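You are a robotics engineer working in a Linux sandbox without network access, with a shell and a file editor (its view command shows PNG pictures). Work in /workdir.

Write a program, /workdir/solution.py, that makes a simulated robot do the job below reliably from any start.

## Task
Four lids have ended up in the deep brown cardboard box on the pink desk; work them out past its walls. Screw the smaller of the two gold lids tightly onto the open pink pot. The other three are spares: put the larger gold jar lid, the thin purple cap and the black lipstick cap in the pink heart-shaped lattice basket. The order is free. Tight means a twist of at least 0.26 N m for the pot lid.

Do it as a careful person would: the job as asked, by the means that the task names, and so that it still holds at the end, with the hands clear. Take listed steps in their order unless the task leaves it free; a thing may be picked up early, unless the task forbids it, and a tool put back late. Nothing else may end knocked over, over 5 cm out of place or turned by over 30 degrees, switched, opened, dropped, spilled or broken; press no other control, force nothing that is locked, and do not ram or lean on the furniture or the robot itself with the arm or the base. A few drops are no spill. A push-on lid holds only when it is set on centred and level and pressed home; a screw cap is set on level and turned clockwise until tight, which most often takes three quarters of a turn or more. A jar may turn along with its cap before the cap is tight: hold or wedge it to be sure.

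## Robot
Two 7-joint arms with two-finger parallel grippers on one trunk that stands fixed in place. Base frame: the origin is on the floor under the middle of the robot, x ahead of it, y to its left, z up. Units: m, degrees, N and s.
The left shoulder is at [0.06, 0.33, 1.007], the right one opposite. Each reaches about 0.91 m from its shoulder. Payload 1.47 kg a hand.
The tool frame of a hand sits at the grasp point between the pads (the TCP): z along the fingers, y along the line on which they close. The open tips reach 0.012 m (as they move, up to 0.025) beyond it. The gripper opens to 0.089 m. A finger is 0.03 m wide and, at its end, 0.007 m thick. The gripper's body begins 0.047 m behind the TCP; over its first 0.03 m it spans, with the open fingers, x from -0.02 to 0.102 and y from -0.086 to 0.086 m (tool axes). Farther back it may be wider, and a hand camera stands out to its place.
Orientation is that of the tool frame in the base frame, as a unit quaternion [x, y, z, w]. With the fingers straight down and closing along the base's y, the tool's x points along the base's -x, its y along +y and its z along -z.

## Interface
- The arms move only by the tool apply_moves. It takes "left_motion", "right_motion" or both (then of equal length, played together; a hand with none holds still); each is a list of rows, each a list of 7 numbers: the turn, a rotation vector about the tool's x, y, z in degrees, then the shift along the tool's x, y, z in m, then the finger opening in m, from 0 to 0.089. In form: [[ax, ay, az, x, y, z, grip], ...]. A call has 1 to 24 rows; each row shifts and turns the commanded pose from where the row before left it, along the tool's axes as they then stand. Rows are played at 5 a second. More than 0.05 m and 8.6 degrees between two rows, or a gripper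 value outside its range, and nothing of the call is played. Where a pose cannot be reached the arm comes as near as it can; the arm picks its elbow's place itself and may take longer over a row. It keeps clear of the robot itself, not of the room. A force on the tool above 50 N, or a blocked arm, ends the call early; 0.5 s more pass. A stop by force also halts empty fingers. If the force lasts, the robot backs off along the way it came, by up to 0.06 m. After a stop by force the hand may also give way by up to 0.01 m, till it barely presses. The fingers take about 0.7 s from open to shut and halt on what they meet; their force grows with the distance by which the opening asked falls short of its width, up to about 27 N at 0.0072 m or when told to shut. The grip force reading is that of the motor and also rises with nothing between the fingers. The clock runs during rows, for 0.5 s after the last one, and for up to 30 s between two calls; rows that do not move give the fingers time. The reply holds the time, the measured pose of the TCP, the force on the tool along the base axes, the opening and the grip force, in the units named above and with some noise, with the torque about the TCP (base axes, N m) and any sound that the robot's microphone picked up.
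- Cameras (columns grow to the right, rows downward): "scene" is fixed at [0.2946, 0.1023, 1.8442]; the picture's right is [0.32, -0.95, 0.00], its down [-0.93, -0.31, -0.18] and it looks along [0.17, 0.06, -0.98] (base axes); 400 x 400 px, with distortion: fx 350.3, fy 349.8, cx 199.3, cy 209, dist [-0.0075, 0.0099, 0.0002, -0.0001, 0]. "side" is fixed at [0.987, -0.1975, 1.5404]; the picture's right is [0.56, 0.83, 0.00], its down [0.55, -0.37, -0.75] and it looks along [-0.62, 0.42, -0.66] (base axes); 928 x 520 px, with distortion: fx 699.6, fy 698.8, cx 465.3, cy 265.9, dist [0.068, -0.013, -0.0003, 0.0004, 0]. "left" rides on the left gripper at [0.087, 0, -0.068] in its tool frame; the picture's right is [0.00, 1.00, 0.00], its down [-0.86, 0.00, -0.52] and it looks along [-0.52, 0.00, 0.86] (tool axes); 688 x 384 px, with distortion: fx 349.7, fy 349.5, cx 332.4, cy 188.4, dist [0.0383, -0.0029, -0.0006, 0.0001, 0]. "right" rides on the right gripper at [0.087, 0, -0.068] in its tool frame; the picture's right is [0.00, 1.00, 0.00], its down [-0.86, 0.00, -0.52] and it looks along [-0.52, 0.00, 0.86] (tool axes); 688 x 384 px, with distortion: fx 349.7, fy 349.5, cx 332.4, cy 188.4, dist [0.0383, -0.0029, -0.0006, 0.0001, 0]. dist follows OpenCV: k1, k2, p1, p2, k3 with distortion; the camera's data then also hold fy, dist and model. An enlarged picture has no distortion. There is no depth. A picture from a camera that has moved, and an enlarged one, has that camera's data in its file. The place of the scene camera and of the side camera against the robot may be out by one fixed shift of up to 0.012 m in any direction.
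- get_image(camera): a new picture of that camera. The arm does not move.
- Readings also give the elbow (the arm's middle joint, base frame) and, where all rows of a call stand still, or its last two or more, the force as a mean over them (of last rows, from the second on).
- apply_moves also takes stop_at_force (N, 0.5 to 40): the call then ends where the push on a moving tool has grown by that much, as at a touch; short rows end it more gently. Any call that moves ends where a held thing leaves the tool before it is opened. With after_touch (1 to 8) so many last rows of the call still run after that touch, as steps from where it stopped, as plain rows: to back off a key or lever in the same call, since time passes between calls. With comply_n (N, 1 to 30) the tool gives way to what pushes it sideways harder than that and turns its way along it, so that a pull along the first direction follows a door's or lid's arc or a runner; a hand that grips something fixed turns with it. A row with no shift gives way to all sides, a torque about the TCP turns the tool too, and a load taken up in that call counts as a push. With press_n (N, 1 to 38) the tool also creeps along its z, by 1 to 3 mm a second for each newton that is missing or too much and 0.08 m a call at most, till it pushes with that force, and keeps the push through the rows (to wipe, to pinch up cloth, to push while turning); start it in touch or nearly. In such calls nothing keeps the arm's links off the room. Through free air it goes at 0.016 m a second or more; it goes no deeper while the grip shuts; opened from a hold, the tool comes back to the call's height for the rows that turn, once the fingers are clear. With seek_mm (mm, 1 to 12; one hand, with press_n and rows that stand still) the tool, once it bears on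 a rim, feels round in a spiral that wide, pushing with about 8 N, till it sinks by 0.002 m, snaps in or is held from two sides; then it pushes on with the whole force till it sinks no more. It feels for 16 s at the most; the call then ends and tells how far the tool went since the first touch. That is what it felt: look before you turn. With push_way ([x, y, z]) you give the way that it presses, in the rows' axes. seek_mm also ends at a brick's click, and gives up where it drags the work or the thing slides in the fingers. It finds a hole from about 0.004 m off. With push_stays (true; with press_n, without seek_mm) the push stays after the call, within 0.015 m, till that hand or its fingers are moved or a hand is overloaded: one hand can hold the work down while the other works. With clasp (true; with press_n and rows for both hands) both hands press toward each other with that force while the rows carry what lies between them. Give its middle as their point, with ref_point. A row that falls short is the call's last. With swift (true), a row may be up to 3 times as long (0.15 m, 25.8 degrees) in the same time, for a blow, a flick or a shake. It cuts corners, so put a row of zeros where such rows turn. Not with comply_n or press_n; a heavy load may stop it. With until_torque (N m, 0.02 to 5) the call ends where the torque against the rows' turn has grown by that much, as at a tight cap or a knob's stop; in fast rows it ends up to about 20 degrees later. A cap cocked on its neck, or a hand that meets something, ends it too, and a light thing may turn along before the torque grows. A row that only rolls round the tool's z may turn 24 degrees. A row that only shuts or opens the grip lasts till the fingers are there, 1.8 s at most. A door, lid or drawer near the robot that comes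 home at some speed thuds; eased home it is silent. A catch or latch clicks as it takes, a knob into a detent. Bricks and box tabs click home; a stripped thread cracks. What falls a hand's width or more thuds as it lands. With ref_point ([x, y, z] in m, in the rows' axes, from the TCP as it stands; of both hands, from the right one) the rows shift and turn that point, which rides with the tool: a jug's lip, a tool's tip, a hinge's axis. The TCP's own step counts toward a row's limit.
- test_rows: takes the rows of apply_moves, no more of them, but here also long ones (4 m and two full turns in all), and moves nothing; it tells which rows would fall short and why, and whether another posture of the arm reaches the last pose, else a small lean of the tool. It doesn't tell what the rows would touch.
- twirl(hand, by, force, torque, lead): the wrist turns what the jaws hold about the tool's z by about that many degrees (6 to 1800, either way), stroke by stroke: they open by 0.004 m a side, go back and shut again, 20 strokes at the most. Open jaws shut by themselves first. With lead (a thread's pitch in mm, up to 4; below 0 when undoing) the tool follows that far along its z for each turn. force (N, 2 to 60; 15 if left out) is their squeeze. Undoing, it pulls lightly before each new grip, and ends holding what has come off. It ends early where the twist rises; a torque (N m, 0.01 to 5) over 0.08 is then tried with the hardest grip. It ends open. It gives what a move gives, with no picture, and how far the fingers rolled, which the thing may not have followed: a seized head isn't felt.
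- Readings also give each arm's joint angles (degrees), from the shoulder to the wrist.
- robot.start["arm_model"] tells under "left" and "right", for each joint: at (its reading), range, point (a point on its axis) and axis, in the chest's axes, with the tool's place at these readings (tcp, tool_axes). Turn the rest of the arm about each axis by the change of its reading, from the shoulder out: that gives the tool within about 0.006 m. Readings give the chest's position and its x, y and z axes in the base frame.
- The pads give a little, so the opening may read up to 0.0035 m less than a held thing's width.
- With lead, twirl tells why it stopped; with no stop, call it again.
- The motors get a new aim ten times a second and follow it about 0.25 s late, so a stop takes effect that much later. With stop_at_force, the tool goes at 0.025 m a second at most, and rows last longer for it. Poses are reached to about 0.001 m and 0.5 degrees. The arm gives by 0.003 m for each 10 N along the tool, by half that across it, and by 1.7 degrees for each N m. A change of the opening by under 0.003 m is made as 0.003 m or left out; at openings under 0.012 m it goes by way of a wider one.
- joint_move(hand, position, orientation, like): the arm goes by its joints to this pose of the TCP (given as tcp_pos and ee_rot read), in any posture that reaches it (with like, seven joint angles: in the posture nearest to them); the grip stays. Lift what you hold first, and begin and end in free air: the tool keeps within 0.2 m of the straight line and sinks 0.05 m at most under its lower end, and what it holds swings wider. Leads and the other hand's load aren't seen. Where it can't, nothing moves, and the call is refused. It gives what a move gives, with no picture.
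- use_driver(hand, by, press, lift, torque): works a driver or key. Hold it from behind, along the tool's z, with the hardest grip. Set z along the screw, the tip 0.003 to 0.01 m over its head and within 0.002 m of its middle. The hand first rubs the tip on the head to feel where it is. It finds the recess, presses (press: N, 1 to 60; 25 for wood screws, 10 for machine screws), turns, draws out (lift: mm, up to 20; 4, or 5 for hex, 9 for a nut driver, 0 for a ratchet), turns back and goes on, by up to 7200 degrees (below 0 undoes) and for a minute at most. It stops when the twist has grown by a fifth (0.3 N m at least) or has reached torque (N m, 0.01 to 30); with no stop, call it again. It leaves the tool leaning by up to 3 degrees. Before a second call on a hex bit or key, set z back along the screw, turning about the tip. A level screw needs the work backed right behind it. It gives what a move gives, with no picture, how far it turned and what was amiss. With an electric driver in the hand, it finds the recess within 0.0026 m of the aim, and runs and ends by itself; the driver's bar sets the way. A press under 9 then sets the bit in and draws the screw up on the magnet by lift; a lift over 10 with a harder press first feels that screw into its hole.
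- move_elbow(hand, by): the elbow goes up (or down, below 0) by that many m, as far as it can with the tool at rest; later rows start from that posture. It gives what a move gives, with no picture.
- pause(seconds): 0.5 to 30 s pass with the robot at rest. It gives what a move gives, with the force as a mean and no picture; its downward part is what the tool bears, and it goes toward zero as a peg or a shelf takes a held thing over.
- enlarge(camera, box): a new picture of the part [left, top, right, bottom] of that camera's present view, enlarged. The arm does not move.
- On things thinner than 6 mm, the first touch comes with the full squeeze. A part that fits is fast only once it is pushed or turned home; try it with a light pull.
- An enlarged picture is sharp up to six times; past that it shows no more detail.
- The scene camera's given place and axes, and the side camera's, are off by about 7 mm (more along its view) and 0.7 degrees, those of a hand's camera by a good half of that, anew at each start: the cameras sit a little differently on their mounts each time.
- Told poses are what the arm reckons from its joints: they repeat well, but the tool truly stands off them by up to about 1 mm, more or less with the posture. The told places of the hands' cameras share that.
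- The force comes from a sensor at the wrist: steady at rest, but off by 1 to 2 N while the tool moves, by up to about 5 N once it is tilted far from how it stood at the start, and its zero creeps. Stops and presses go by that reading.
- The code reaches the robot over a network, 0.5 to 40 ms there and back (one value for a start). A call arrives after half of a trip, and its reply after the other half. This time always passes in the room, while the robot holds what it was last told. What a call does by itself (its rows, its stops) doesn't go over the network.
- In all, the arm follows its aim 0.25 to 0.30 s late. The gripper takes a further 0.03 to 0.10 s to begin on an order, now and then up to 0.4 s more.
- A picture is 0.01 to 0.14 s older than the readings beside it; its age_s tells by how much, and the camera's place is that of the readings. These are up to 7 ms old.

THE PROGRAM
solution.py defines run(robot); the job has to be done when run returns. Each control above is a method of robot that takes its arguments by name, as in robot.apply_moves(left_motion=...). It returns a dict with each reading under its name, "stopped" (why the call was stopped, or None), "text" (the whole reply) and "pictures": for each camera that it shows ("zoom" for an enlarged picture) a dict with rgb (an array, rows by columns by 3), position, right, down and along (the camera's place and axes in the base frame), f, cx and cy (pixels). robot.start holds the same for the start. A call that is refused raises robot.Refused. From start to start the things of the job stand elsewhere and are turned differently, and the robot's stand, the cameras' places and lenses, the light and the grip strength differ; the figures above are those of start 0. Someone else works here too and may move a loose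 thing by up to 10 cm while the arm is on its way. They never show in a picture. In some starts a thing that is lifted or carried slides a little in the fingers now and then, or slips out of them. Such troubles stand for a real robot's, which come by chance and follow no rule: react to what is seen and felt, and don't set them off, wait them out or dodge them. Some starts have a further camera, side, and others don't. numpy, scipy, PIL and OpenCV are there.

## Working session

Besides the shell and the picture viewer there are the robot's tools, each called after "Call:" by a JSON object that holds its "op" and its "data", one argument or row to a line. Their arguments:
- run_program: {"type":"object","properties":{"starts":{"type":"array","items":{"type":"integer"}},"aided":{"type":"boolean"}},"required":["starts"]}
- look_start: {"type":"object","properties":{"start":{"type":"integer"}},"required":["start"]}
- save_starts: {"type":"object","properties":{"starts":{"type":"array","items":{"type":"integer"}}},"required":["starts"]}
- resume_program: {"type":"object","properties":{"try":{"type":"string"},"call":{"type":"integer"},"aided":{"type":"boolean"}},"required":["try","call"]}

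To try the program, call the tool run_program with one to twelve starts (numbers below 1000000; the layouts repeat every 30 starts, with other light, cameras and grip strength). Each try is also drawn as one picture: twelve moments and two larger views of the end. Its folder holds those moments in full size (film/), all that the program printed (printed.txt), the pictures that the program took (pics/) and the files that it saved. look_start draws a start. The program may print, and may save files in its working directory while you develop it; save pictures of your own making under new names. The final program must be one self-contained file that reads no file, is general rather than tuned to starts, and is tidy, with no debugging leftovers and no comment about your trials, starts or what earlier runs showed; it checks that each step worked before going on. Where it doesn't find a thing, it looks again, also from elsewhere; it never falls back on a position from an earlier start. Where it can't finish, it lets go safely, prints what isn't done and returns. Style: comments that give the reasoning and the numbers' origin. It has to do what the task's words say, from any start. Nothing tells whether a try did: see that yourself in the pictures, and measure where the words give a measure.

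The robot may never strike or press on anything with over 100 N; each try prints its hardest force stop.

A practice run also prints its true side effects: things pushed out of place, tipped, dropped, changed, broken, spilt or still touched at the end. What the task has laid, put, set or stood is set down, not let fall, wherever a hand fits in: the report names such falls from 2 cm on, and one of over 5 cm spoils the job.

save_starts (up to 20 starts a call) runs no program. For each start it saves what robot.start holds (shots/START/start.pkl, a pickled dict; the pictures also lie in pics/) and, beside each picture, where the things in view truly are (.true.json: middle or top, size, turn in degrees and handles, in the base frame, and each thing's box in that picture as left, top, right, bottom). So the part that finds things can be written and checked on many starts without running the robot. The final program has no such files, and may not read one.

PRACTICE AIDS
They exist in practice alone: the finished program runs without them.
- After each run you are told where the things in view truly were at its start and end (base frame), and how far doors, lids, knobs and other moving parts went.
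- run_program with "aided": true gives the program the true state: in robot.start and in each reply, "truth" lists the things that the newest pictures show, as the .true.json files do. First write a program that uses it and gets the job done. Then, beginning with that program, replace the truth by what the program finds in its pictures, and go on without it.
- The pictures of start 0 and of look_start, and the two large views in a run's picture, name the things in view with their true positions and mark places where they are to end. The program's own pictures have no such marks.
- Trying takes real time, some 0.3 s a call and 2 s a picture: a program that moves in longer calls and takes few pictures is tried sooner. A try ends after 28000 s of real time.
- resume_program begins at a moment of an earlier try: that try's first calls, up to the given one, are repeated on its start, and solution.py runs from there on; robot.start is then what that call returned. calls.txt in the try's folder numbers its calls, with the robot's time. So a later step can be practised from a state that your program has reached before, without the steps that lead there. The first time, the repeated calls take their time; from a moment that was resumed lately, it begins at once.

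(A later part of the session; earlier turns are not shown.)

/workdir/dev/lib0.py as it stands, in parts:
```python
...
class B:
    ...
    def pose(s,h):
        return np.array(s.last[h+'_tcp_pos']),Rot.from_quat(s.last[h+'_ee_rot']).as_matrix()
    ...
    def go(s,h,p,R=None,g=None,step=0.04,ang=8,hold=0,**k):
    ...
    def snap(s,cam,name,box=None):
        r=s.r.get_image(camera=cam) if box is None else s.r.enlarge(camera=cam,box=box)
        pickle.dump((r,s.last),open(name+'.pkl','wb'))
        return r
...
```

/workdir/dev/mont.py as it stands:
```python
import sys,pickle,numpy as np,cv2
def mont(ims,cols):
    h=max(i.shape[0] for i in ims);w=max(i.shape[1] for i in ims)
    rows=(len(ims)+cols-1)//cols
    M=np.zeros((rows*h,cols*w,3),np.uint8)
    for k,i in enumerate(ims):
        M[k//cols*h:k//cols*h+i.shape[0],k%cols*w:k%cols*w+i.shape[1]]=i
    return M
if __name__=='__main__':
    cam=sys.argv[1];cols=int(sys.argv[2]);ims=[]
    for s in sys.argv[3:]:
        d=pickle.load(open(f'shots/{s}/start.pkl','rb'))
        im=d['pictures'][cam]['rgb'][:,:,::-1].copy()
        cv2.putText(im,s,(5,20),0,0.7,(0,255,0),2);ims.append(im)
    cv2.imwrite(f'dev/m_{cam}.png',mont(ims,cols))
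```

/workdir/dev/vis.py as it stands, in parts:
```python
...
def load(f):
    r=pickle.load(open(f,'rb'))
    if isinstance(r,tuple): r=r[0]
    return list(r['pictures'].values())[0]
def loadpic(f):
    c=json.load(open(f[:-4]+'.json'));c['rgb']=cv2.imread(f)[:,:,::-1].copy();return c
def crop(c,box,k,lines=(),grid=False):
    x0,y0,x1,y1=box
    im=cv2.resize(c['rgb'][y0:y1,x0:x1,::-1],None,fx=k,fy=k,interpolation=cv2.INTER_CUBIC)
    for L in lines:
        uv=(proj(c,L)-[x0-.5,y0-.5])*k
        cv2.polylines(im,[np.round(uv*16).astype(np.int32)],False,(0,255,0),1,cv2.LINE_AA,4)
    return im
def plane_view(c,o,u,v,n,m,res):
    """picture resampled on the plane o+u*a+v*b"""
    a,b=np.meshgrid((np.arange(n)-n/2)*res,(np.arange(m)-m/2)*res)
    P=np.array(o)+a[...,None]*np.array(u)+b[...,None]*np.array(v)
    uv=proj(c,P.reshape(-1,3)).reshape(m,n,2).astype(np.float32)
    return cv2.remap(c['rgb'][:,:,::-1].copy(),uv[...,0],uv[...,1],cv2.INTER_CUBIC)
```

Call:
{"op": "run_program", "data": {
  "starts": [0]
}}

```text
start 0: the program ran to its end; ended at 24 s after 16 calls; force stops 0; side effects: none; picture: runs/004_start0/film.png
truly, at the start (base frame, m): rose balm pot middle [0.397, -0.086, 0.797], turned 96.0 degrees; jar lid middle [0.595, 0.07, 0.786], turned -90.0 degrees; lattice basket top [0.663, 0.387, 0.779], turned -90.0 degrees; lipstick cap middle [0.535, 0.02, 0.8], turned -90.0 degrees; marker cap middle [0.525, 0.08, 0.808], turned -90.0 degrees; gold hair clip middle [0.395, 0.232, 0.78], turned -2.0 degrees; finger ring middle [0.479, 0.251, 0.798], turned -79.0 degrees; finger ring middle [0.477, 0.282, 0.798], turned -84.0 degrees; finger ring middle [0.477, 0.313, 0.798], turned -93.0 degrees; finger ring middle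 [0.522, 0.257, 0.798], turned -82.0 degrees; finger ring middle [0.518, 0.284, 0.798], turned -81.0 degrees; finger ring middle [0.477, 0.344, 0.798], turned -94.0 degrees; finger ring middle [0.519, 0.314, 0.798], turned -80.0 degrees; finger ring middle [0.475, 0.371, 0.798], turned -78.0 degrees; ring tray middle [0.496, 0.329, 0.791], turned -87.0 degrees; finger ring middle [0.514, 0.347, 0.798], turned -79.0 degrees
truly, at the end (base frame, m): rose balm pot middle [0.397, -0.086, 0.797], turned 96.0 degrees; jar lid middle [0.595, 0.07, 0.786], turned -90.0 degrees; lattice basket top [0.663, 0.387, 0.779], turned -90.0 degrees; lipstick cap middle [0.535, 0.02, 0.8], turned -90.0 degrees; marker cap middle [0.525, 0.08, 0.808], turned -90.0 degrees; finger ring middle [0.479, 0.251, 0.798], turned -79.0 degrees; finger ring middle [0.477, 0.282, 0.798], turned -84.0 degrees; finger ring middle [0.522, 0.257, 0.798], turned -82.0 degrees; gold hair clip middle [0.395, 0.232, 0.78], turned -2.0 degrees; finger ring middle [0.518, 0.284, 0.798], turned -81.0 degrees; finger ring middle [0.477, 0.313, 0.798], turned -93.0 degrees; finger ring middle [0.519, 0.314, 0.798], turned -80.0 degrees; finger ring middle [0.477, 0.344, 0.798], turned -94.0 degrees; ring tray middle [0.496, 0.329, 0.791], turned -87.0 degrees; finger ring middle [0.514, 0.347, 0.798], turned -79.0 degrees; finger ring middle [0.475, 0.371, 0.798], turned -78.0 degrees
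left go [0.45 0.2  1.  ] err [ 0.1  0.2 -0.1] 0.3 stop None F [0.3, 0.2, 0.0] T [-0.05, 0.05, 0.0] w 0.0888 0.0 J [55.5, -14.9, -33.7, 124.2, -8.9, 68.7, -154.0] t 1.6 []
[ 0.45       -0.05681429  1.06068449] [[ 0.00000000e+00  1.00000000e+00 -2.77555756e-16]
 [-5.16993538e-01  2.22044605e-16  8.55989300e-01]
 [ 8.55989300e-01  1.11022302e-16  5.16993538e-01]]
it found no way there; nothing moved
right go [ 0.45   -0.0568  1.0607] err [ 0.1 -0.1 -0.6] 0.2 stop None F [-0.1, -0.2, 0.1] T [-0.03, 0.01, 0.01] w 0.0888 0.1 J [42.9, 23.5, -39.6, 138.0, 117.8, 128.8, -147.4] t 5.7 []
left go [0.45 0.2  1.  ] err [ 0.1  0.2 -0.1] 0.2 stop None F [-0.1, 0.0, 0.1] T [0.0, -0.02, 0.0] w 0.0888 0.1 J [55.4, -15.0, -33.6, 124.4, -9.0, 68.4, -154.0] t 7.3 []
left go [0.45 0.2  1.  ] err [ 0.2 -0.7  0.5] 0.1 stop None F [0.0, 0.1, 0.0] T [-0.01, 0.01, -0.01] w 0.0888 0.1 J [42.8, -13.5, -22.3, 124.5, -5.5, 68.0, -66.9] t 11.1 []
left go [0.45 0.2  1.  ] err [0.2 0.9 0.5] 0.6 stop None F [0.0, 0.2, 0.0] T [-0.03, 0.0, 0.0] w 0.0888 0.0 J [34.9, -13.0, -15.5, 124.6, -3.1, 67.8, 20.7] t 14.8 []
left go [0.45 0.2  1.  ] err [-0.4 -0.4 -0.1] 0.3 stop None F [-0.1, -0.1, 0.0] T [0.02, -0.02, -0.01] w 0.0205 0.1 J [34.9, -13.0, -15.0, 124.7, -3.8, 67.8, 21.5] t 16.4 []
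left go [0.45 0.2  1.  ] err [-0.7 -0.5 -0.3] 0.3 stop None F [0.1, -0.1, -0.1] T [0.01, 0.01, 0.0] w 0.0205 0.1 J [42.3, -13.4, -21.8, 124.5, -5.3, 68.1, -66.9] t 20.1 []
left go [0.45 0.2  1.  ] err [ 0.4  0.5 -0.4] 0.2 stop None F [0.0, 0.1, 0.0] T [-0.02, -0.01, 0.0] w 0.0205 0.0 J [54.6, -14.8, -33.0, 124.4, -8.7, 68.4, -154.3] t 23.9 []
{'stopped': None, 'text': 'left hand would fall short: row 1 (row 1: the arm is stretched; short by 0.124 m and 0.0 degrees; no clear posture reaches the last pose from here)', 'left hand would fall short': 'row 1 (row 1: the arm is stretched; short by 0.124 m and 0.0 degrees; no clear posture reaches the last pose from here)', 'pictures': {}}
```

```bash
cd /workdir; python3 - <<'E'
import sys;sys.path.insert(0,'dev')
from vis import *;from mont import mont
ims=[]
res=.0005
for g in (89,20):
  for yaw in (0,90,180):
    c=load(f'runs/004_start0/h_{g}_{yaw}.pkl');print(c['rgb'].shape,c['f'],c['cx'],c['cy'])
    im=plane_view(c,[.45,.2,1.1],[1,0,0],[0,0,-1],520,560,res)
    h,w=im.shape[:2]
    im=np.clip(255*(im/255.)**.6,0,255).astype(np.uint8)
    ov=im.copy()
    for k in range(-14,15):
        x=int(w/2+k*.02/res);y=int(h/2+k*.02/res)
        cv2.line(ov,(x,0),(x,h),(0,255,0),1);cv2.line(ov,(0,y),(w,y),(0,255,0),1)
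        cv2.putText(im,str(k*20),(x-8,10),0,.35,(0,255,255));cv2.putText(im,str(100-k*20),(0,y),0,.35,(0,255,255))
    ims.append(cv2.addWeighted(im,.75,ov,.25,0))
cv2.imwrite('dev/m.png',mont(ims,3))
E
```

```text
(382, 688, 3) 448.4 334.3 201.4
(382, 688, 3) 448.4 334.3 201.4
(382, 688, 3) 448.4 334.3 201.4
(382, 688, 3) 448.4 334.3 201.4
(382, 688, 3) 448.4 334.3 201.4
(382, 688, 3) 448.4 334.3 201.4
```

View /workdir/dev/m.png

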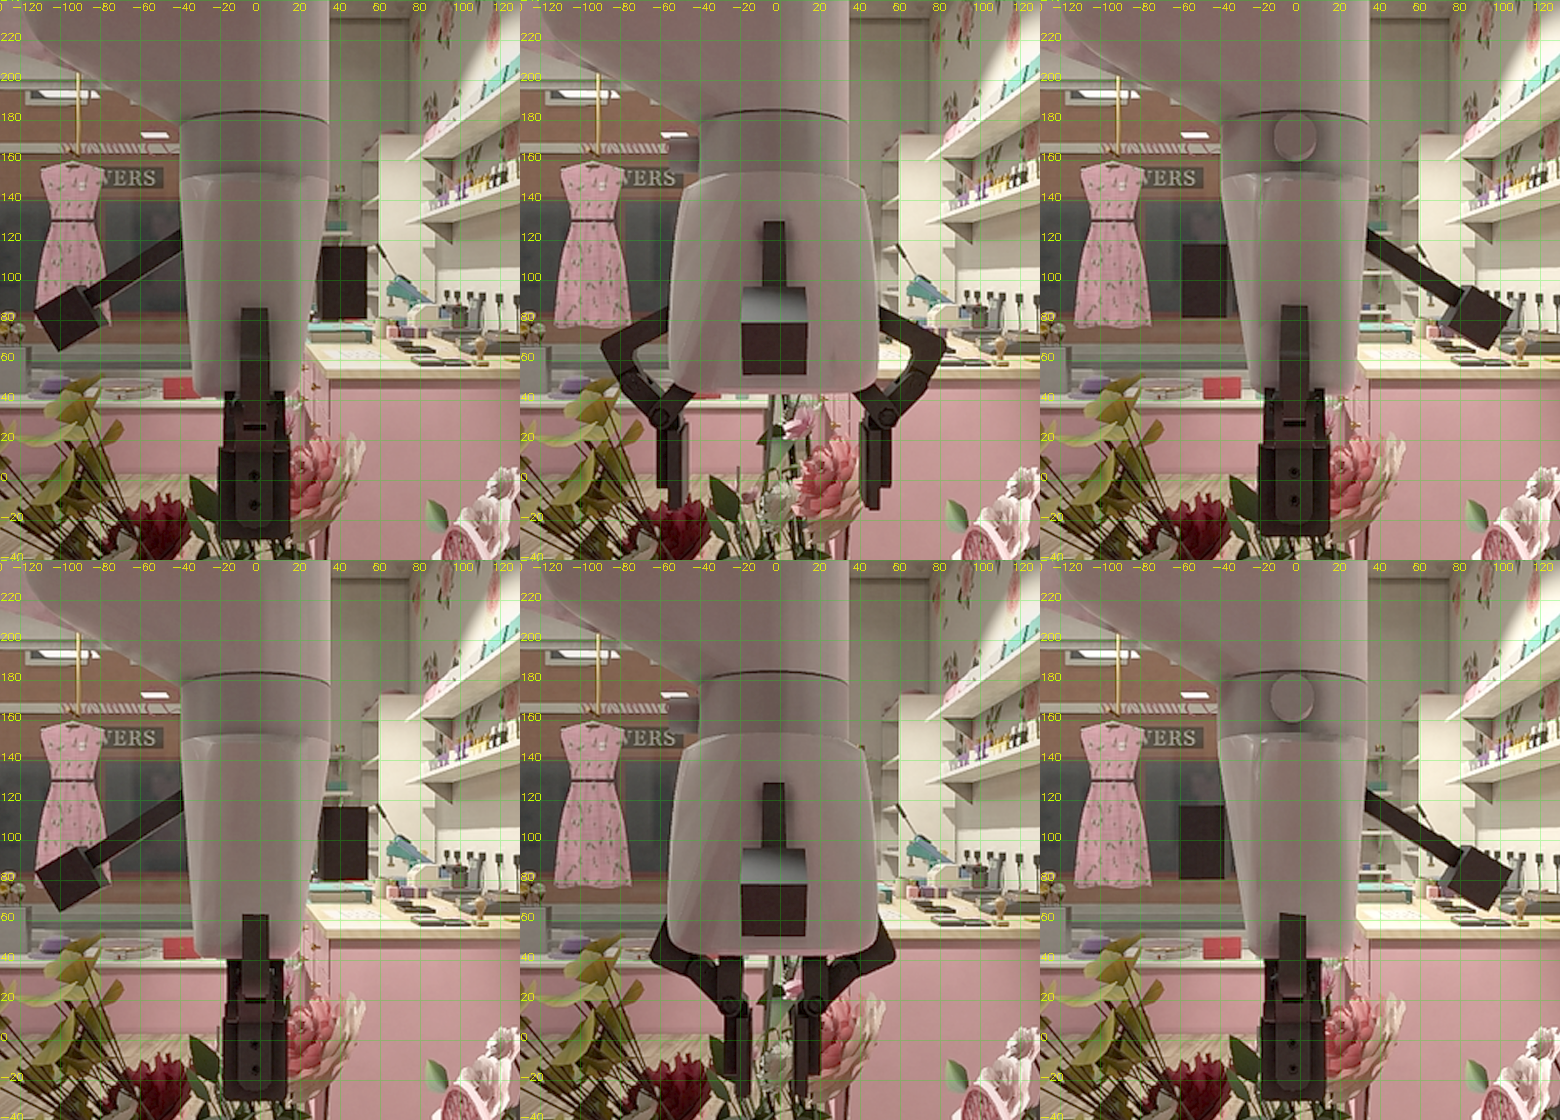

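```bash
cd /workdir
cat > dev/geo.py <<'E'
import numpy as np
from scipy.spatial.transform import Rotation as Rot
DOWN=np.diag([-1.,1,-1])
def Rz(d): return Rot.from_euler('z',d,degrees=True).as_matrix()
def Ry(d): return Rot.from_euler('y',d,degrees=True).as_matrix()
def Rx(d): return Rot.from_euler('x',d,degrees=True).as_matrix()
def seg(a,b,s=.004):
    a,b=np.array(a,float),np.array(b,float);n=int(np.linalg.norm(b-a)/s)+2
    return a+np.linspace(0,1,n)[:,None]*(b-a)
def prism(poly,axis,half,s=.005):
    """outline poly (u,h) extruded +-half along the other axis"""
    o=np.vstack([seg(poly[i],poly[(i+1)%len(poly)],s)[:-1] for i in range(len(poly))])
    t=np.linspace(-half,half,int(2*half/.008)+2)
    u,h,t=np.repeat(o[:,0],len(t)),np.repeat(o[:,1],len(t)),np.tile(t,len(o))
    return np.c_[u,t,-h] if axis=='x' else np.c_[t,u,-h]
def hand(w):
    a=np.arccos((w/2-.009)/.055);jy,jh=.035+.055*np.cos(a),.091-.055*np.sin(a);tip=jh-.061
    k=a-np.radians(25.5);ky,kh=.035+.056*np.cos(k),.091-.056*np.sin(k)
    i=w/2
    F=np.vstack([prism([(i,tip),(i+.007,tip),(i+.007,tip+.009),(i+.0135,tip+.009),(i+.016,tip+.045),(jy+.006,jh-.003),(i,tip+.045)],'y',.016),
       prism([(jy+.006,jh-.003),(ky,kh),(ky-.003,kh+.006),(.04,.094)],'y',.007)])
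    B=[prism([(-.023,.047),(.023,.047),(.0375,.15),(.0375,.18),(-.0375,.18),(-.0375,.15)],'x',.052,.007),
       prism([(.080,.078),(.104,.064),(.115,.085),(.092,.098)],'x',.013),
       prism([(.035,.115),(.085,.086),(.09,.095),(.037,.126)],'x',.005),
       prism([(-.03,.082),(-.059,.082),(-.059,.118),(-.03,.118)],'x',.02)]
    return np.vstack([F,F*[1,-1,1]]),np.vstack(B)
def sd_box(P,c,yaw,half):
    Q=np.abs((P-c)@Rz(yaw))-half
    return np.linalg.norm(np.maximum(Q,0),axis=-1)+np.minimum(Q.max(-1),0)
def sd_cyl(P,c,r,z0,z1):
    a=np.hypot(P[...,0]-c[0],P[...,1]-c[1])-r;b=np.abs(P[...,2]-(z0+z1)/2)-(z1-z0)/2
    return np.hypot(np.maximum(a,0),np.maximum(b,0))+np.minimum(np.maximum(a,b),0)
def sd_walls(P,c,hx,hy,t,top):
    qx=np.abs(P[...,0]-c[0])-hx;qy=np.abs(P[...,1]-c[1])-hy
    d=np.hypot(np.maximum(qx,0),np.maximum(qy,0))+np.minimum(np.maximum(qx,qy),0)
    a=np.abs(d+t/2)-t/2;b=P[...,2]-top
    return np.hypot(np.maximum(a,0),np.maximum(b,0))+np.minimum(np.maximum(a,b),0)
class Arm:
    def __init__(s,m,chest):
        s.q0=np.radians(m['at']);s.lim=np.radians(m['range']);s.p=np.array(m['point'])+chest;s.a=np.array(m['axis']);s.a/=np.linalg.norm(s.a,axis=1)[:,None]
        s.t=np.array(m['tcp'])+chest;s.R=Rot.from_matrix(np.array(m['tool_axes']).T).as_matrix()
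    def fk(s,q):
        Rs=Rot.from_rotvec(s.a*(q-s.q0)[:,None]).as_matrix();R=np.eye(3);t=np.zeros(3);P=[];A=[]
        for i in range(7):
            P.append(R@s.p[i]+t);A.append(R@s.a[i]);t=t+R@(s.p[i]-Rs[i]@s.p[i]);R=R@Rs[i]
        return R@s.t+t,R@s.R,np.array(P),np.array(A)
E
python3 - <<'E'
import sys;sys.path.insert(0,'dev')
from geo import *
bx=(.57,.02)
obs={'jar':((.595,.07),.041,.779,.793),'pl':((.6,-.04),.0305,.779,.793),'lip':((.535,.02),.011,.779,.821),'mk':((.525,.08),.008,.779,.838)}
def test(name,gone,w):
    F,Bd=hand(w);H=np.vstack([F,Bd]);c=obs[name][0]
    print(name,gone,w,len(H))
    for tilt in (0,10,15,20,25,30,35,40,45):
        res=[]
        for yaw in range(0,360,5):
            R=Rz(yaw)@DOWN@Ry(tilt)   # +tilt: leans away from camera side
            tipz=F[:,2].max()
            # pad point on the lid's diameter
            ct=np.array([-.010*min(1,tilt/25),0,tipz-.005])
            p=np.array([*c,0])-R@ct;p[2]=.7815-(F@R.T)[:,2].min()
            best=(-1,'')
            for nm,dirn in (('v',np.array([0,0,1.])),('z',-R[:,2])):
                P=(H@R.T+p)[None]+np.linspace(0,.08,9)[:,None,None]*dirn
                P=P[P[...,2]<.89]
                d={'wall':sd_walls(P,bx,.09,.12,.004,.865).min()}
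                for k,o in obs.items():
                    if k!=name and k not in gone: d[k]=sd_cyl(P,*o).min()
                k=min(d,key=d.get);best=max(best,(d[k],k+nm))
            res.append((round(best[0]*1000,1),yaw,best[1]))
        print('  tilt',tilt,[(float(a),b,c) for a,b,c in sorted(res)[::-1][:3]])
R=DOWN@Ry(20);print(R[:,2],R[:,0])
test('jar',['pl'],.089);test('jar',['pl','lip','mk'],.089);test('pl',[],.072)
E
```

```text
[-0.34202014  0.         -0.93969262] [-0.93969262  0.          0.34202014]
jar ['pl'] 0.089 1881
  tilt 0 [(-1.5, 220, 'wallz'), (-1.5, 140, 'wallz'), (-1.5, 40, 'wallz')]
  tilt 10 [(0.7, 220, 'wallz'), (-0.5, 225, 'wallz'), (-1.6, 155, 'wallv')]
  tilt 15 [(2.6, 220, 'wallz'), (1.6, 225, 'wallz'), (-1.0, 215, 'wallz')]
  tilt 20 [(4.3, 220, 'mkz'), (2.7, 225, 'mkz'), (0.8, 215, 'wallz')]
  tilt 25 [(2.7, 215, 'wallz'), (0.8, 220, 'mkz'), (0.1, 230, 'mkv')]
  tilt 30 [(1.8, 215, 'mkv'), (1.7, 210, 'wallz'), (0.1, 230, 'mkv')]
  tilt 35 [(0.3, 205, 'mkv'), (-1.8, 270, 'wallz'), (-1.8, 265, 'wallv')]
  tilt 40 [(-1.7, 190, 'wallv'), (-1.8, 270, 'wallz'), (-1.8, 265, 'wallv')]
  tilt 45 [(-1.8, 320, 'wallv'), (-1.8, 260, 'wallv'), (-1.9, 355, 'wallv')]
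jar ['pl', 'lip', 'mk'] 0.089 1881
  tilt 0 [(-1.5, 220, 'wallz'), (-1.5, 140, 'wallz'), (-1.5, 40, 'wallz')]
  tilt 10 [(0.7, 220, 'wallz'), (-0.5, 225, 'wallz'), (-1.6, 155, 'wallv')]
  tilt 15 [(2.6, 220, 'wallz'), (1.6, 225, 'wallz'), (-1.0, 215, 'wallz')]
  tilt 20 [(4.6, 220, 'wallz'), (3.8, 225, 'wallz'), (0.8, 215, 'wallz')]
  tilt 25 [(6.6, 220, 'wallz'), (4.5, 225, 'wallz'), (2.7, 215, 'wallz')]
  tilt 30 [(8.0, 220, 'wallz'), (5.6, 215, 'wallz'), (5.5, 225, 'wallz')]
  tilt 35 [(9.2, 220, 'wallz'), (7.6, 215, 'wallv'), (6.6, 225, 'wallz')]
  tilt 40 [(7.2, 225, 'wallv'), (5.4, 230, 'wallz'), (5.3, 220, 'wallv')]
  tilt 45 [(4.6, 235, 'wallv'), (3.0, 240, 'wallv'), (1.5, 230, 'wallv')]
pl [] 0.072 1881
  tilt 0 [(-1.5, 315, 'wallz'), (-1.5, 225, 'wallz'), (-1.5, 135, 'wallz')]
  tilt 10 [(-0.0, 135, 'wallz'), (-1.6, 325, 'wallv'), (-1.6, 305, 'wallv')]
  tilt 15 [(2.6, 135, 'wallz'), (-1.6, 270, 'wallz'), (-1.6, 180, 'wallz')]
  tilt 20 [(4.8, 135, 'wallz'), (0.8, 140, 'wallz'), (0.8, 130, 'wallz')]
  tilt 25 [(5.5, 135, 'wallz'), (3.2, 140, 'wallz'), (3.2, 130, 'wallz')]
  tilt 30 [(6.5, 135, 'wallz'), (4.9, 140, 'wallz'), (4.9, 130, 'wallz')]
  tilt 35 [(7.6, 135, 'wallz'), (5.9, 140, 'wallz'), (5.9, 130, 'wallz')]
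  tilt 40 [(8.7, 135, 'wallz'), (6.9, 140, 'wallv'), (6.9, 130, 'wallz')]
  tilt 45 [(5.4, 120, 'wallz'), (4.3, 125, 'lipz'), (3.3, 130, 'lipz')]
```

```bash
cd /workdir; cat > dev/t1.py <<'E'
import sys;sys.path.insert(0,'dev')
from geo import *
bx=np.array((.57,.02))
obs={'jar':((.595,.07),.041,.779,.793),'pl':((.6,-.04),.0305,.779,.793),'lip':((.535,.02),.011,.779,.821),'mk':((.525,.08),.008,.779,.838)}
def test(name,gone,w,tilts,xs,ys):
    F,Bd=hand(w);H=np.vstack([F,Bd])[::2]
    print(name,gone,w,tilts);print('      '+''.join(f'{y:12.3f}' for y in ys))
    for x in xs:
      line=f'{x:6.3f}'
      for y in ys:
        c=bx+[x,y];res=[]
        if any(np.hypot(*(c-o[0]))<o[1]+obs[name][1]+.003 for k,o in obs.items() if k!=name and k not in gone): line+=' '*11+'.';continue
        for tilt in tilts:
          for yaw in range(0,360,10):
            R=Rz(yaw)@DOWN@Ry(tilt);tipz=F[:,2].max()
            ct=np.array([-.010*min(1,tilt/25),0,tipz-.005])
            p=np.array([*c,0])-R@ct;p[2]=.7815-(F@R.T)[:,2].min()
            P=(H@R.T+p)[None]+np.linspace(0,.08,7)[:,None,None]*np.array([0,0,1.])
            P=P[P[...,2]<.89]
            d={'w':sd_walls(P,bx,.09,.12,.004,.865).min()}
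            for k,o in obs.items():
                if k!=name and k not in gone: d[k]=sd_cyl(P,*o).min()
            k=min(d,key=d.get);res.append((d[k]*1000,yaw,k[0],tilt))
        b=max(res);line+=f'{b[0]:5.0f}{b[2]}{b[1]:4d}{b[3]//10:2d}'
      print(line)
xs=np.arange(-.01,.041,.01);ys=np.arange(-.06,.051,.01)
test('jar',['pl'],.089,[32],xs,ys);test('jar',['pl','lip','mk'],.089,[35],xs,ys);test('pl',[],.072,[0],np.arange(-.03,.031,.01),ys[:6])
E
python3 dev/t1.py
```

```text
jar ['pl'] 0.089 [32]
            -0.060      -0.050      -0.040      -0.030      -0.020      -0.010       0.000       0.010       0.020       0.030       0.040       0.050
-0.010    3w  70 3    2l  70 3           .           .           .           .           .           .           .           .           .           .
 0.000   -0w  90 3   -0w  90 3           .           .           .           .           .           .           .           .           .           .
 0.010    6w 130 3    6w 130 3    6w 130 3           .           .           .           .           .           .           .   -1w 350 3   -1w  20 3
 0.020    8w 130 3   12w 140 3   12w 140 3   11m 140 3    6m 130 3    5w 210 3           .    5m 230 3    5w 240 3    0w 200 3    0w 200 3   -0m 210 3
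 0.030    2w 140 3    8w 140 3   14w 150 3   14w 150 3   11m 150 3   10w 200 3   10m 200 3   10w 200 3    9w 180 3    7w 190 3    5w 200 3    5w 210 3
 0.040   -2w 240 3    4w 150 3    5w 160 3   10w 160 3   17w 170 3   18l 180 3   18l 190 3   18l 180 3   16m 190 3   10w 200 3    5w 200 3    4w 210 3
jar ['pl', 'lip', 'mk'] 0.089 [35]
            -0.060      -0.050      -0.040      -0.030      -0.020      -0.010       0.000       0.010       0.020       0.030       0.040       0.050
-0.010    4w  50 3    4w  50 3    4w  50 3    4w  50 3    4w  50 3    4w 310 3    4w 310 3    4w 310 3    4w 310 3    4w 310 3    4w 310 3    4w 310 3
 0.000   -0w 270 3   -0w  90 3   -0w  90 3   -0w  90 3   -0w  90 3   -0w  90 3   -0w 270 3   -0w 270 3   -0w 270 3   -0w 270 3   -0w 270 3   -0w 270 3
 0.010    4w 130 3    4w 130 3    4w 130 3    4w 130 3    4w 130 3    4w 230 3    4w 230 3    4w 230 3    4w 230 3    4w 230 3    4w 230 3    4w 230 3
 0.020    8w 130 3   13w 130 3   13w 130 3   13w 130 3   13w 130 3   13w 130 3   13w 230 3   13w 230 3   13w 230 3   13w 230 3   13w 230 3   13w 230 3
 0.030    3w 140 3    8w 140 3   11w 150 3   11w 150 3   11w 150 3   11w 210 3   11w 210 3   11w 210 3   11w 210 3   11w 210 3   11w 210 3    8w 220 3
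 0.040   -2w 260 3    4w 150 3    6w 160 3   11w 160 3   14w 170 3   14w 180 3   14w 180 3   14w 180 3   14w 190 3   11w 200 3    6w 200 3    4w 210 3
pl [] 0.072 [0]
            -0.060      -0.050      -0.040      -0.030      -0.020      -0.010
-0.030   -2w 270 0   -0w 220 0           .           .           .           .
-0.020   -0w 130 0    1w 320 0           .           .           .           .
-0.010    4w 240 0    4w 240 0    4w 300 0           .           .           .
 0.000    9w 250 0   14w 300 0   14w 300 0    9w 290 0           .           .
 0.010    4w 300 0   10w 310 0   11w 310 0    4w 300 0           .           .
 0.020   -0w 310 0    1w 320 0    9j 320 0    1w 310 0           .           .
 0.030   -2w 270 0   -0w 320 0    4w 330 0   -0w 320 0           .           .
```

```bash
cd /workdir; cat >> dev/lib0.py <<'E'
def show(r,h,tag=''):
    extra=[l for l in r['text'].split('\n') if not l.startswith(('left_','right_','chest','time'))]
    print(tag,'p',r[h+'_tcp_pos'],'F',r[h+'_wrist_force'],'T',r[h+'_wrist_torque'],'w',r[h+'_gripper_width'],r[h+'_gripper_force'],'J7',r[h+'_joint angles'][6],'stop',r['stopped'],extra,'t',r['time'])
def tr(b,cam,names):
    r=b.r.get_image(camera=cam)
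    for t in r['truth']:
        if any(n in t['name'] for n in names): print('   truth',t)
E
cat dev/lib0.py > solution.py; cat >> solution.py <<'E'
def run(robot):
    b=B(robot);h='right'
    R=Rz(-45)@DOWN
    b.go(h,[.6,-.04,.95],R,0.0)
    b.go(h,[.595,-.035,.83],R)
    tr(b,h,['lid'])
    b.go(h,[.595,-.035,.81],R,stop_at_force=4)
    p=b.pose(h)[0]
    b.go(h,p+[-.03,.015,0],R,step=.006,press_n=6)
    b.go(h,b.pose(h)[0]+[0,0,.08],R)
    R=Rz(-55)@DOWN
    b.go(h,[.57,-.025,.9],R,.074,hold=3)
    tr(b,h,['lid','box'])
E
```

```text
(no output)
```

Call:
{"op": "run_program", "data": {
  "starts": [0],
  "aided": true
}}

```text
start 0: the program ran to its end; ended at 11 s after 8 calls; force stops 0; side effects: none; picture: runs/005_start0/film.png
truly, at the start (base frame, m): rose balm pot middle [0.397, -0.086, 0.797], turned 96.0 degrees; jar lid middle [0.595, 0.07, 0.786], turned -90.0 degrees; lattice basket top [0.663, 0.387, 0.779], turned -90.0 degrees; lipstick cap middle [0.535, 0.02, 0.8], turned -90.0 degrees; marker cap middle [0.525, 0.08, 0.808], turned -90.0 degrees; gold hair clip middle [0.395, 0.232, 0.78], turned -2.0 degrees; finger ring middle [0.479, 0.251, 0.798], turned -79.0 degrees; finger ring middle [0.477, 0.282, 0.798], turned -84.0 degrees; finger ring middle [0.477, 0.313, 0.798], turned -93.0 degrees; finger ring middle [0.522, 0.257, 0.798], turned -82.0 degrees; finger ring middle [0.518, 0.284, 0.798], turned -81.0 degrees; finger ring middle [0.477, 0.344, 0.798], turned -94.0 degrees; finger ring middle [0.519, 0.314, 0.798], turned -80.0 degrees; finger ring middle [0.475, 0.371, 0.798], turned -78.0 degrees; ring tray middle [0.496, 0.329, 0.791], turned -87.0 degrees; finger ring middle [0.514, 0.347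, 0.798], turned -79.0 degrees
truly, at the end (base frame, m): rose balm pot middle [0.397, -0.086, 0.797], turned 96.0 degrees; jar lid middle [0.595, 0.07, 0.786], turned -90.0 degrees; lattice basket top [0.663, 0.387, 0.779], turned -90.0 degrees; lipstick cap middle [0.535, 0.02, 0.8], turned -90.0 degrees; marker cap middle [0.525, 0.08, 0.808], turned -90.0 degrees; open mailing box middle [0.57, 0.02, 0.82], turned -90.0 degrees; pot lid middle [0.582, -0.029, 0.786], turned -90.0 degrees; flower brooch middle [0.642, 0.245, 0.78], turned -90.0 degrees; finger ring middle [0.522, 0.257, 0.798], turned -82.0 degrees; finger ring middle [0.479, 0.251, 0.798], turned -79.0 degrees; calculator seven key middle [0.858, 0.014, 0.79], slid to -0.0 (shut 0.0, open 0.003); calculator four key middle [0.861, -0.01, 0.789], slid to -0.0 (shut 0.0, open 0.003); calculator one key middle [0.864, -0.034, 0.788], slid to -0.0 (shut 0.0, open 0.003); calculator clear key middle [0.867, -0.058, 0.788], slid to -0.0 (shut 0.0, open 0.003); finger ring middle [0.518, 0.284, 0.798], turned -81.0 degrees; calculator eight key middle [0.883, 0.017, 0.79], slid to -0.0 (shut 0.0, open 0.003)
truly, parts that move: pink desk upper left drawer slides from 0 (shut) to 220 (open) mm: 0 at the start, 0 to 0 on the way, 0 at the end; calculator four key slides from 0 (shut) to 3 (open) mm: -0 at the start, -0 to -0 on the way, -0 at the end; calculator seven key slides from 0 (shut) to 3 (open) mm: -0 at the start, -0 to -0 on the way, -0 at the end; calculator one key slides from 0 (shut) to 3 (open) mm: -0 at the start, -0 to -0 on the way, -0 at the end; calculator clear key slides from 0 (shut) to 3 (open) mm: -0 at the start, -0 to -0 on the way, -0 at the end; calculator five key slides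 from 0 (shut) to 3 (open) mm: -0 at the start, -0 to -0 on the way, -0 at the end; calculator eight key slides from 0 (shut) to 3 (open) mm: -0 at the start, -0 to -0 on the way, -0 at the end; calculator two key slides from 0 (shut) to 3 (open) mm: -0 at the start, -0 to -0 on the way, -0 at the end
right go [ 0.6  -0.04  0.95] err [-0.5  1.   1.4] 0.3 stop None F [0.1, 0.0, -0.1] T [0.0, 0.01, 0.0] w 0.0 21.1 J [49.1, 31.5, -28.5, 80.3, 15.4, 71.7, -115.6] t 3.2 []
right go [ 0.595 -0.035  0.83 ] err [ 0.5 -0.6 -1.7] 0.1 stop None F [-0.1, 0.1, 0.1] T [-0.01, -0.01, 0.0] w 0.0 21.2 J [49.3, 38.7, -26.1, 89.9, 19.5, 56.2, -118.0] t 5.3 []
   truth {'name': 'jar lid', 'centre': [0.595, 0.07, 0.786], 'size': [0.082, 0.082, 0.014], 'yaw': -90.0, 'tilt': 0, 'foot_top_z': [0.779, 0.793]}
   truth {'name': 'pot lid', 'centre': [0.6, -0.04, 0.786], 'size': [0.061, 0.061, 0.014], 'yaw': -90.0, 'tilt': 0, 'foot_top_z': [0.779, 0.793]}
right go [ 0.595 -0.035  0.81 ] err [ 0.2 -0.1  7.7] 0.1 stop stopped in row 1 (right hand): the force on the tool changed by as much as was asked; the commanded pose now lies on the row's line, as far along as the tool got F [0.1, -0.1, 0.8] T [-0.02, -0.02, 0.02] w 0.0 21.4 J [48.9, 39.5, -25.4, 90.3, 19.6, 54.9, -118.0] t 6.7 []
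right go [ 0.5652 -0.0201  0.8177] err [ 1.  -0.4 -0.1] 0.4 stop None F [2.0, -1.1, 6.6] T [-0.01, -0.03, 0.01] w 0.0 20.9 J [52.6, 36.1, -25.5, 95.9, 18.2, 52.2, -114.7] t 8.5 []
right go [ 0.5662 -0.0205  0.8976] err [-1.8 -0.5 -4.7] 0.2 stop None F [0.0, 0.0, -0.7] T [0.0, 0.0, 0.0] w 0.0 20.8 J [52.5, 29.6, -26.1, 92.4, 14.4, 61.5, -112.5] t 9.4 []
right go [ 0.57  -0.025  0.9  ] err [1.  0.2 1. ] 0.3 stop None F [0.1, 0.1, 0.0] T [-0.03, 0.01, 0.0] w 0.0736 0.1 J [52.7, 30.1, -27.4, 90.7, 15.2, 63.0, -103.7] t 10.9 []
   truth {'name': 'jar lid', 'centre': [0.595, 0.07, 0.786], 'size': [0.082, 0.082, 0.014], 'yaw': -90.0, 'tilt': 0, 'foot_top_z': [0.779, 0.793]}
   truth {'name': 'open mailing box', 'centre': [0.57, 0.02, 0.82], 'size': [0.24, 0.18, 0.09], 'yaw': -90.0, 'tilt': 0, 'foot_top_z': [0.775, 0.865]}
   truth {'name': 'pot lid', 'centre': [0.582, -0.029, 0.786], 'size': [0.061, 0.061, 0.014], 'yaw': -90.0, 'tilt': 0, 'foot_top_z': [0.779, 0.793]}
```

```bash
cd /workdir; cat dev/lib0.py > solution.py; cat >> solution.py <<'E'
def run(robot):
    b=B(robot);h='right'
    R=Rz(-45)@DOWN
    b.go(h,[.6,-.04,.95],R,0.0)
    b.go(h,[.595,-.035,.83],R)
    b.go(h,[.595,-.035,.81],R,stop_at_force=4)
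    p=b.pose(h)[0]
    b.go(h,p,R,hold=3,press_n=6)
    b.go(h,b.pose(h)[0]+[-.03,.015,0],R,step=.006,press_n=6)
    b.go(h,b.pose(h)[0]+[0,0,.08],R)
    R=Rz(-55)@DOWN
    b.go(h,[.57,-.025,.9],R,.074,hold=3)
    r=robot.get_image(camera=h);c=[t['centre'] for t in r['truth'] if t['name']=='pot lid'][0];print(c)
    b.go(h,[c[0],c[1],.815],R,hold=2)
    b.go(h,[c[0],c[1],.8],R,stop_at_force=4,hold=2)
    b.go(h,[c[0],c[1],.8],R,0.0,hold=4)
    b.go(h,[c[0],c[1],.92],R,hold=2)
    b.snap(h,'held')
    R=Rz(-30)@DOWN
    pot=np.array([.397,-.086])
    b.go(h,[*pot,.92],R,hold=2); b.snap(h,'above')
    b.go(h,[*pot,.85],R,hold=2); tr(b,h,['pot'])
    show(b.go(h,[*pot,.82],R,stop_at_force=3),h)
    tr(b,h,['pot'])
    b.last=robot.apply_moves(right_motion=[[0]*7]*4,press_n=8);show(b.last,h)
    tr(b,h,['pot'])
    b.snap('side','side0')
E
```

```text
(no output)
```

Call:
{"op": "run_program", "data": {
  "starts": [0],
  "aided": true
}}

```text
start 0: the program ran to its end; ended at 25 s after 22 calls; force stops 0; side effects: rose balm/cap is still touched; picture: runs/006_start0/film.png
truly, at the start (base frame, m): rose balm pot middle [0.397, -0.086, 0.797], turned 96.0 degrees; jar lid middle [0.595, 0.07, 0.786], turned -90.0 degrees; lattice basket top [0.663, 0.387, 0.779], turned -90.0 degrees; lipstick cap middle [0.535, 0.02, 0.8], turned -90.0 degrees; marker cap middle [0.525, 0.08, 0.808], turned -90.0 degrees; gold hair clip middle [0.395, 0.232, 0.78], turned -2.0 degrees; finger ring middle [0.479, 0.251, 0.798], turned -79.0 degrees; finger ring middle [0.477, 0.282, 0.798], turned -84.0 degrees; finger ring middle [0.477, 0.313, 0.798], turned -93.0 degrees; finger ring middle [0.522, 0.257, 0.798], turned -82.0 degrees; finger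 ring middle [0.518, 0.284, 0.798], turned -81.0 degrees; finger ring middle [0.477, 0.344, 0.798], turned -94.0 degrees; finger ring middle [0.519, 0.314, 0.798], turned -80.0 degrees; finger ring middle [0.475, 0.371, 0.798], turned -78.0 degrees; ring tray middle [0.496, 0.329, 0.791], turned -87.0 degrees; finger ring middle [0.514, 0.347, 0.798], turned -79.0 degrees
truly, at the end (base frame, m): rose balm pot middle [0.397, -0.086, 0.797], turned 96.0 degrees; jar lid middle [0.595, 0.07, 0.786], turned -90.0 degrees; lattice basket top [0.663, 0.387, 0.779], turned -90.0 degrees; lipstick cap middle [0.535, 0.02, 0.8], turned -90.0 degrees; marker cap middle [0.525, 0.08, 0.808], turned -90.0 degrees; pot lid middle [0.397, -0.086, 0.819], turned -54.0 degrees; open mailing box middle [0.57, 0.02, 0.82], turned -90.0 degrees; gold hair clip middle [0.395, 0.232, 0.78], turned -2.0 degrees; finger ring middle [0.479, 0.251, 0.798], turned -79.0 degrees; finger ring middle [0.477, 0.282, 0.798], turned -84.0 degrees; finger ring middle [0.522, 0.257, 0.798], turned -82.0 degrees; finger ring middle [0.477, 0.313, 0.798], turned -93.0 degrees; finger ring middle [0.518, 0.284, 0.798], turned -81.0 degrees; finger ring middle [0.477, 0.344, 0.798], turned -94.0 degrees; finger ring middle [0.519, 0.314, 0.798], turned -80.0 degrees; finger ring middle [0.475, 0.371, 0.798], turned -78.0 degrees
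truly, parts that move: pink desk upper left drawer slides from 0 (shut) to 220 (open) mm: 0 at the start, 0 to 0 on the way, 0 at the end; calculator four key slides from 0 (shut) to 3 (open) mm: -0 at the start, -0 to -0 on the way, -0 at the end; calculator seven key slides from 0 (shut) to 3 (open) mm: -0 at the start, -0 to -0 on the way, -0 at the end; calculator one key slides from 0 (shut) to 3 (open) mm: -0 at the start, -0 to -0 on the way, -0 at the end; calculator clear key slides from 0 (shut) to 3 (open) mm: -0 at the start, -0 to -0 on the way, -0 at the end; calculator five key slides from 0 (shut) to 3 (open) mm: -0 at the start, -0 to -0 on the way, -0 at the end; calculator eight key slides from 0 (shut) to 3 (open) mm: -0 at the start, -0 to -0 on the way, -0 at the end; calculator two key slides from 0 (shut) to 3 (open) mm: -0 at the start, -0 to -0 on the way, -0 at the end
0.4, 38.8, -24.7, 94.4, 19.7, 51.0, -106.7] t 16.9 []
right go [ 0.58  -0.029  0.92 ] err [-0.5 -0.1 -0.7] 0.3 stop None F [0.0, 0.1, -0.1] T [-0.02, 0.0, 0.0] w 0.0605 24.9 J [52.9, 30.3, -29.4, 87.8, 15.9, 65.8, -104.8] t 18.5 []
right go [ 0.397 -0.086  0.92 ] err [0.1 0.9 0.2] 0.4 stop None F [0.0, 0.1, -0.1] T [-0.01, 0.0, 0.0] w 0.0605 25.1 J [61.8, -7.6, -25.2, 132.6, -3.9, 54.2, -110.6] t 20.4 []
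right go [ 0.397 -0.086  0.85 ] err [ 0. -1.  0.] 0.3 stop None F [0.2, 0.0, 0.1] T [0.0, 0.03, 0.0] w 0.0605 24.9 J [61.1, 0.1, -25.1, 138.0, -0.5, 41.9, -113.8] t 21.8 []
   truth {'name': 'rose balm pot', 'centre': [0.397, -0.086, 0.797], 'size': [0.06, 0.06, 0.044], 'yaw': 96.0, 'tilt': 0, 'foot_top_z': [0.775, 0.819]}
   truth {'name': 'pot lid', 'centre': [0.397, -0.087, 0.836], 'size': [0.061, 0.061, 0.014], 'yaw': -54.0, 'tilt': 0, 'foot_top_z': [0.829, 0.843]}
right go [ 0.397 -0.086  0.82 ] err [ 0.4  0.1 13.3] 0.3 stop stopped in row 1 (right hand): the force on the tool changed by as much as was asked; the commanded pose now lies on the row's line, as far along as the tool got F [-0.1, -0.2, 0.7] T [-0.04, 0.04, 0.0] w 0.0605 24.8 J [60.7, 2.7, -24.7, 138.6, 1.2, 39.1, -115.0] t 23.4 []
 p [0.3974, -0.0859, 0.8333] F [-0.1, -0.2, 0.7] T [-0.04, 0.04, 0.0] w 0.0605 24.8 J7 -115.0 stop stopped in row 1 (right hand): the force on the tool changed by as much as was asked; the commanded pose now lies on the row's line, as far along as the tool got ["right joints allow a turn about the tool's z of: [290.0, -60.0]", "stopped in row 1 (right hand): the force on the tool changed by as much as was asked; the commanded pose now lies on the row's line, as far along as the tool got"] t 23.4
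   truth {'name': 'rose balm pot', 'centre': [0.397, -0.086, 0.797], 'size': [0.06, 0.06, 0.044], 'yaw': 96.0, 'tilt': 0, 'foot_top_z': [0.775, 0.819]}
   truth {'name': 'pot lid', 'centre': [0.397, -0.086, 0.819], 'size': [0.061, 0.061, 0.014], 'yaw': -54.0, 'tilt': 0, 'foot_top_z': [0.812, 0.827]}
 p [0.3975, -0.0858, 0.8332] F [-3.1, -2.4, 9.2] T [-0.12, 0.11, 0.0] w 0.0605 24.9 J7 -115.1 stop None ["right joints allow a turn about the tool's z of: [290.0, -60.0]"] t 24.7
   truth {'name': 'rose balm pot', 'centre': [0.397, -0.086, 0.797], 'size': [0.06, 0.06, 0.044], 'yaw': 96.0, 'tilt': 0, 'foot_top_z': [0.775, 0.819]}
   truth {'name': 'pot lid', 'centre': [0.397, -0.086, 0.819], 'size': [0.061, 0.061, 0.014], 'yaw': -54.0, 'tilt': 0, 'foot_top_z': [0.812, 0.826]}
```

```bash
cd /workdir; cut -c1-330 runs/006_start0/printed.txt | sed -n 3,12p; python3 - <<'E'
import sys;sys.path.insert(0,'dev')
from vis import *;from mont import mont
ims=[load(f'runs/006_start0/{n}.pkl')['rgb'][:,:,::-1] for n in('held','above')]
c=load('runs/006_start0/side0.pkl');ims.append(crop(c,(200,330,430,470),3))
import glob
c=loadpic(sorted(glob.glob('runs/006_start0/pics/*right.png'))[-1]);ims.append(c['rgb'][:,:,::-1])
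cv2.imwrite('dev/m.png',mont(ims,2))
E
```

```text
right go [ 0.595 -0.035  0.81 ] err [ 0.1 -1.   7.6] 0.4 stop stopped in row 1 (right hand): the force on the tool changed by as much as was asked; the commanded pose now lies on the row's line, as far along as the tool got F [-0.5, -0.3, 1.2] T [-0.01, 0.01, 0.02] w 0.0 21.3 J [49.0, 39.3, -25.4, 90.6, 19.2, 54.6, -117.4] t 6.7
right go [ 0.5951 -0.036   0.8176] err [0.8 0.4 0. ] 0.3 stop None F [-2.5, -0.9, 6.5] T [-0.06, 0.03, 0.0] w 0.0 20.9 J [48.5, 39.3, -25.0, 90.5, 19.5, 54.5, -118.2] t 8.1 []
right go [ 0.5659 -0.0206  0.8176] err [ 1.4 -1.6  0. ] 0.3 stop None F [2.2, -2.2, 6.2] T [0.01, -0.01, 0.0] w 0.0 20.5 J [51.9, 35.8, -24.9, 96.3, 18.3, 51.7, -115.4] t 9.8 []
right go [ 0.5673 -0.0222  0.8976] err [-2.6  0.6 -4. ] 0.4 stop None F [0.0, -0.1, -0.5] T [0.01, 0.02, 0.0] w 0.0 21.7 J [52.3, 29.6, -25.8, 92.3, 14.1, 61.6, -112.1] t 10.7 []
right go [ 0.57  -0.025  0.9  ] err [0.9 1.6 0.2] 0.3 stop None F [0.0, 0.2, -0.1] T [-0.04, 0.01, 0.0] w 0.0736 0.0 J [52.5, 30.2, -27.0, 90.5, 14.9, 63.0, -103.5] t 12.3 []
[0.58, -0.029, 0.786]
right go [ 0.58  -0.029  0.815] err [ 0.1 -1.   0.1] 0.4 stop None F [0.2, 0.1, 0.1] T [-0.02, 0.04, 0.01] w 0.0736 0.0 J [50.9, 37.4, -25.6, 94.4, 19.3, 52.3, -106.7] t 13.8 []
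right go [ 0.58  -0.029  0.8  ] err [0.3 0.3 0.1] 0.4 stop None F [0.1, 0.0, 0.1] T [-0.01, 0.02, 0.0] w 0.0736 0.0 J [50.2, 39.1, -24.6, 93.8, 19.6, 51.6, -107.3] t 15.4 []
right go [ 0.58  -0.029  0.8  ] err [-0.2 -0.1  0.6] 0.3 stop None F [-1.4, -0.3, 2.5] T [-0.04, 0.12, 0.0] w 0.0607 26.6 J [50.4, 38.8, -24.7, 94.4, 19.7, 51.0, -106.7] t 16.9 []
right go [ 0.58  -0.029  0.92 ] err [-0.5 -0.1 -0.7] 0.3 stop None F [0.0, 0.1, -0.1] T [-0.02, 0.0, 0.0] w 0.0605 24.9 J [52.9, 30.3, -29.4, 87.8, 15.9, 65.8, -104.8] t 18.5 []
```

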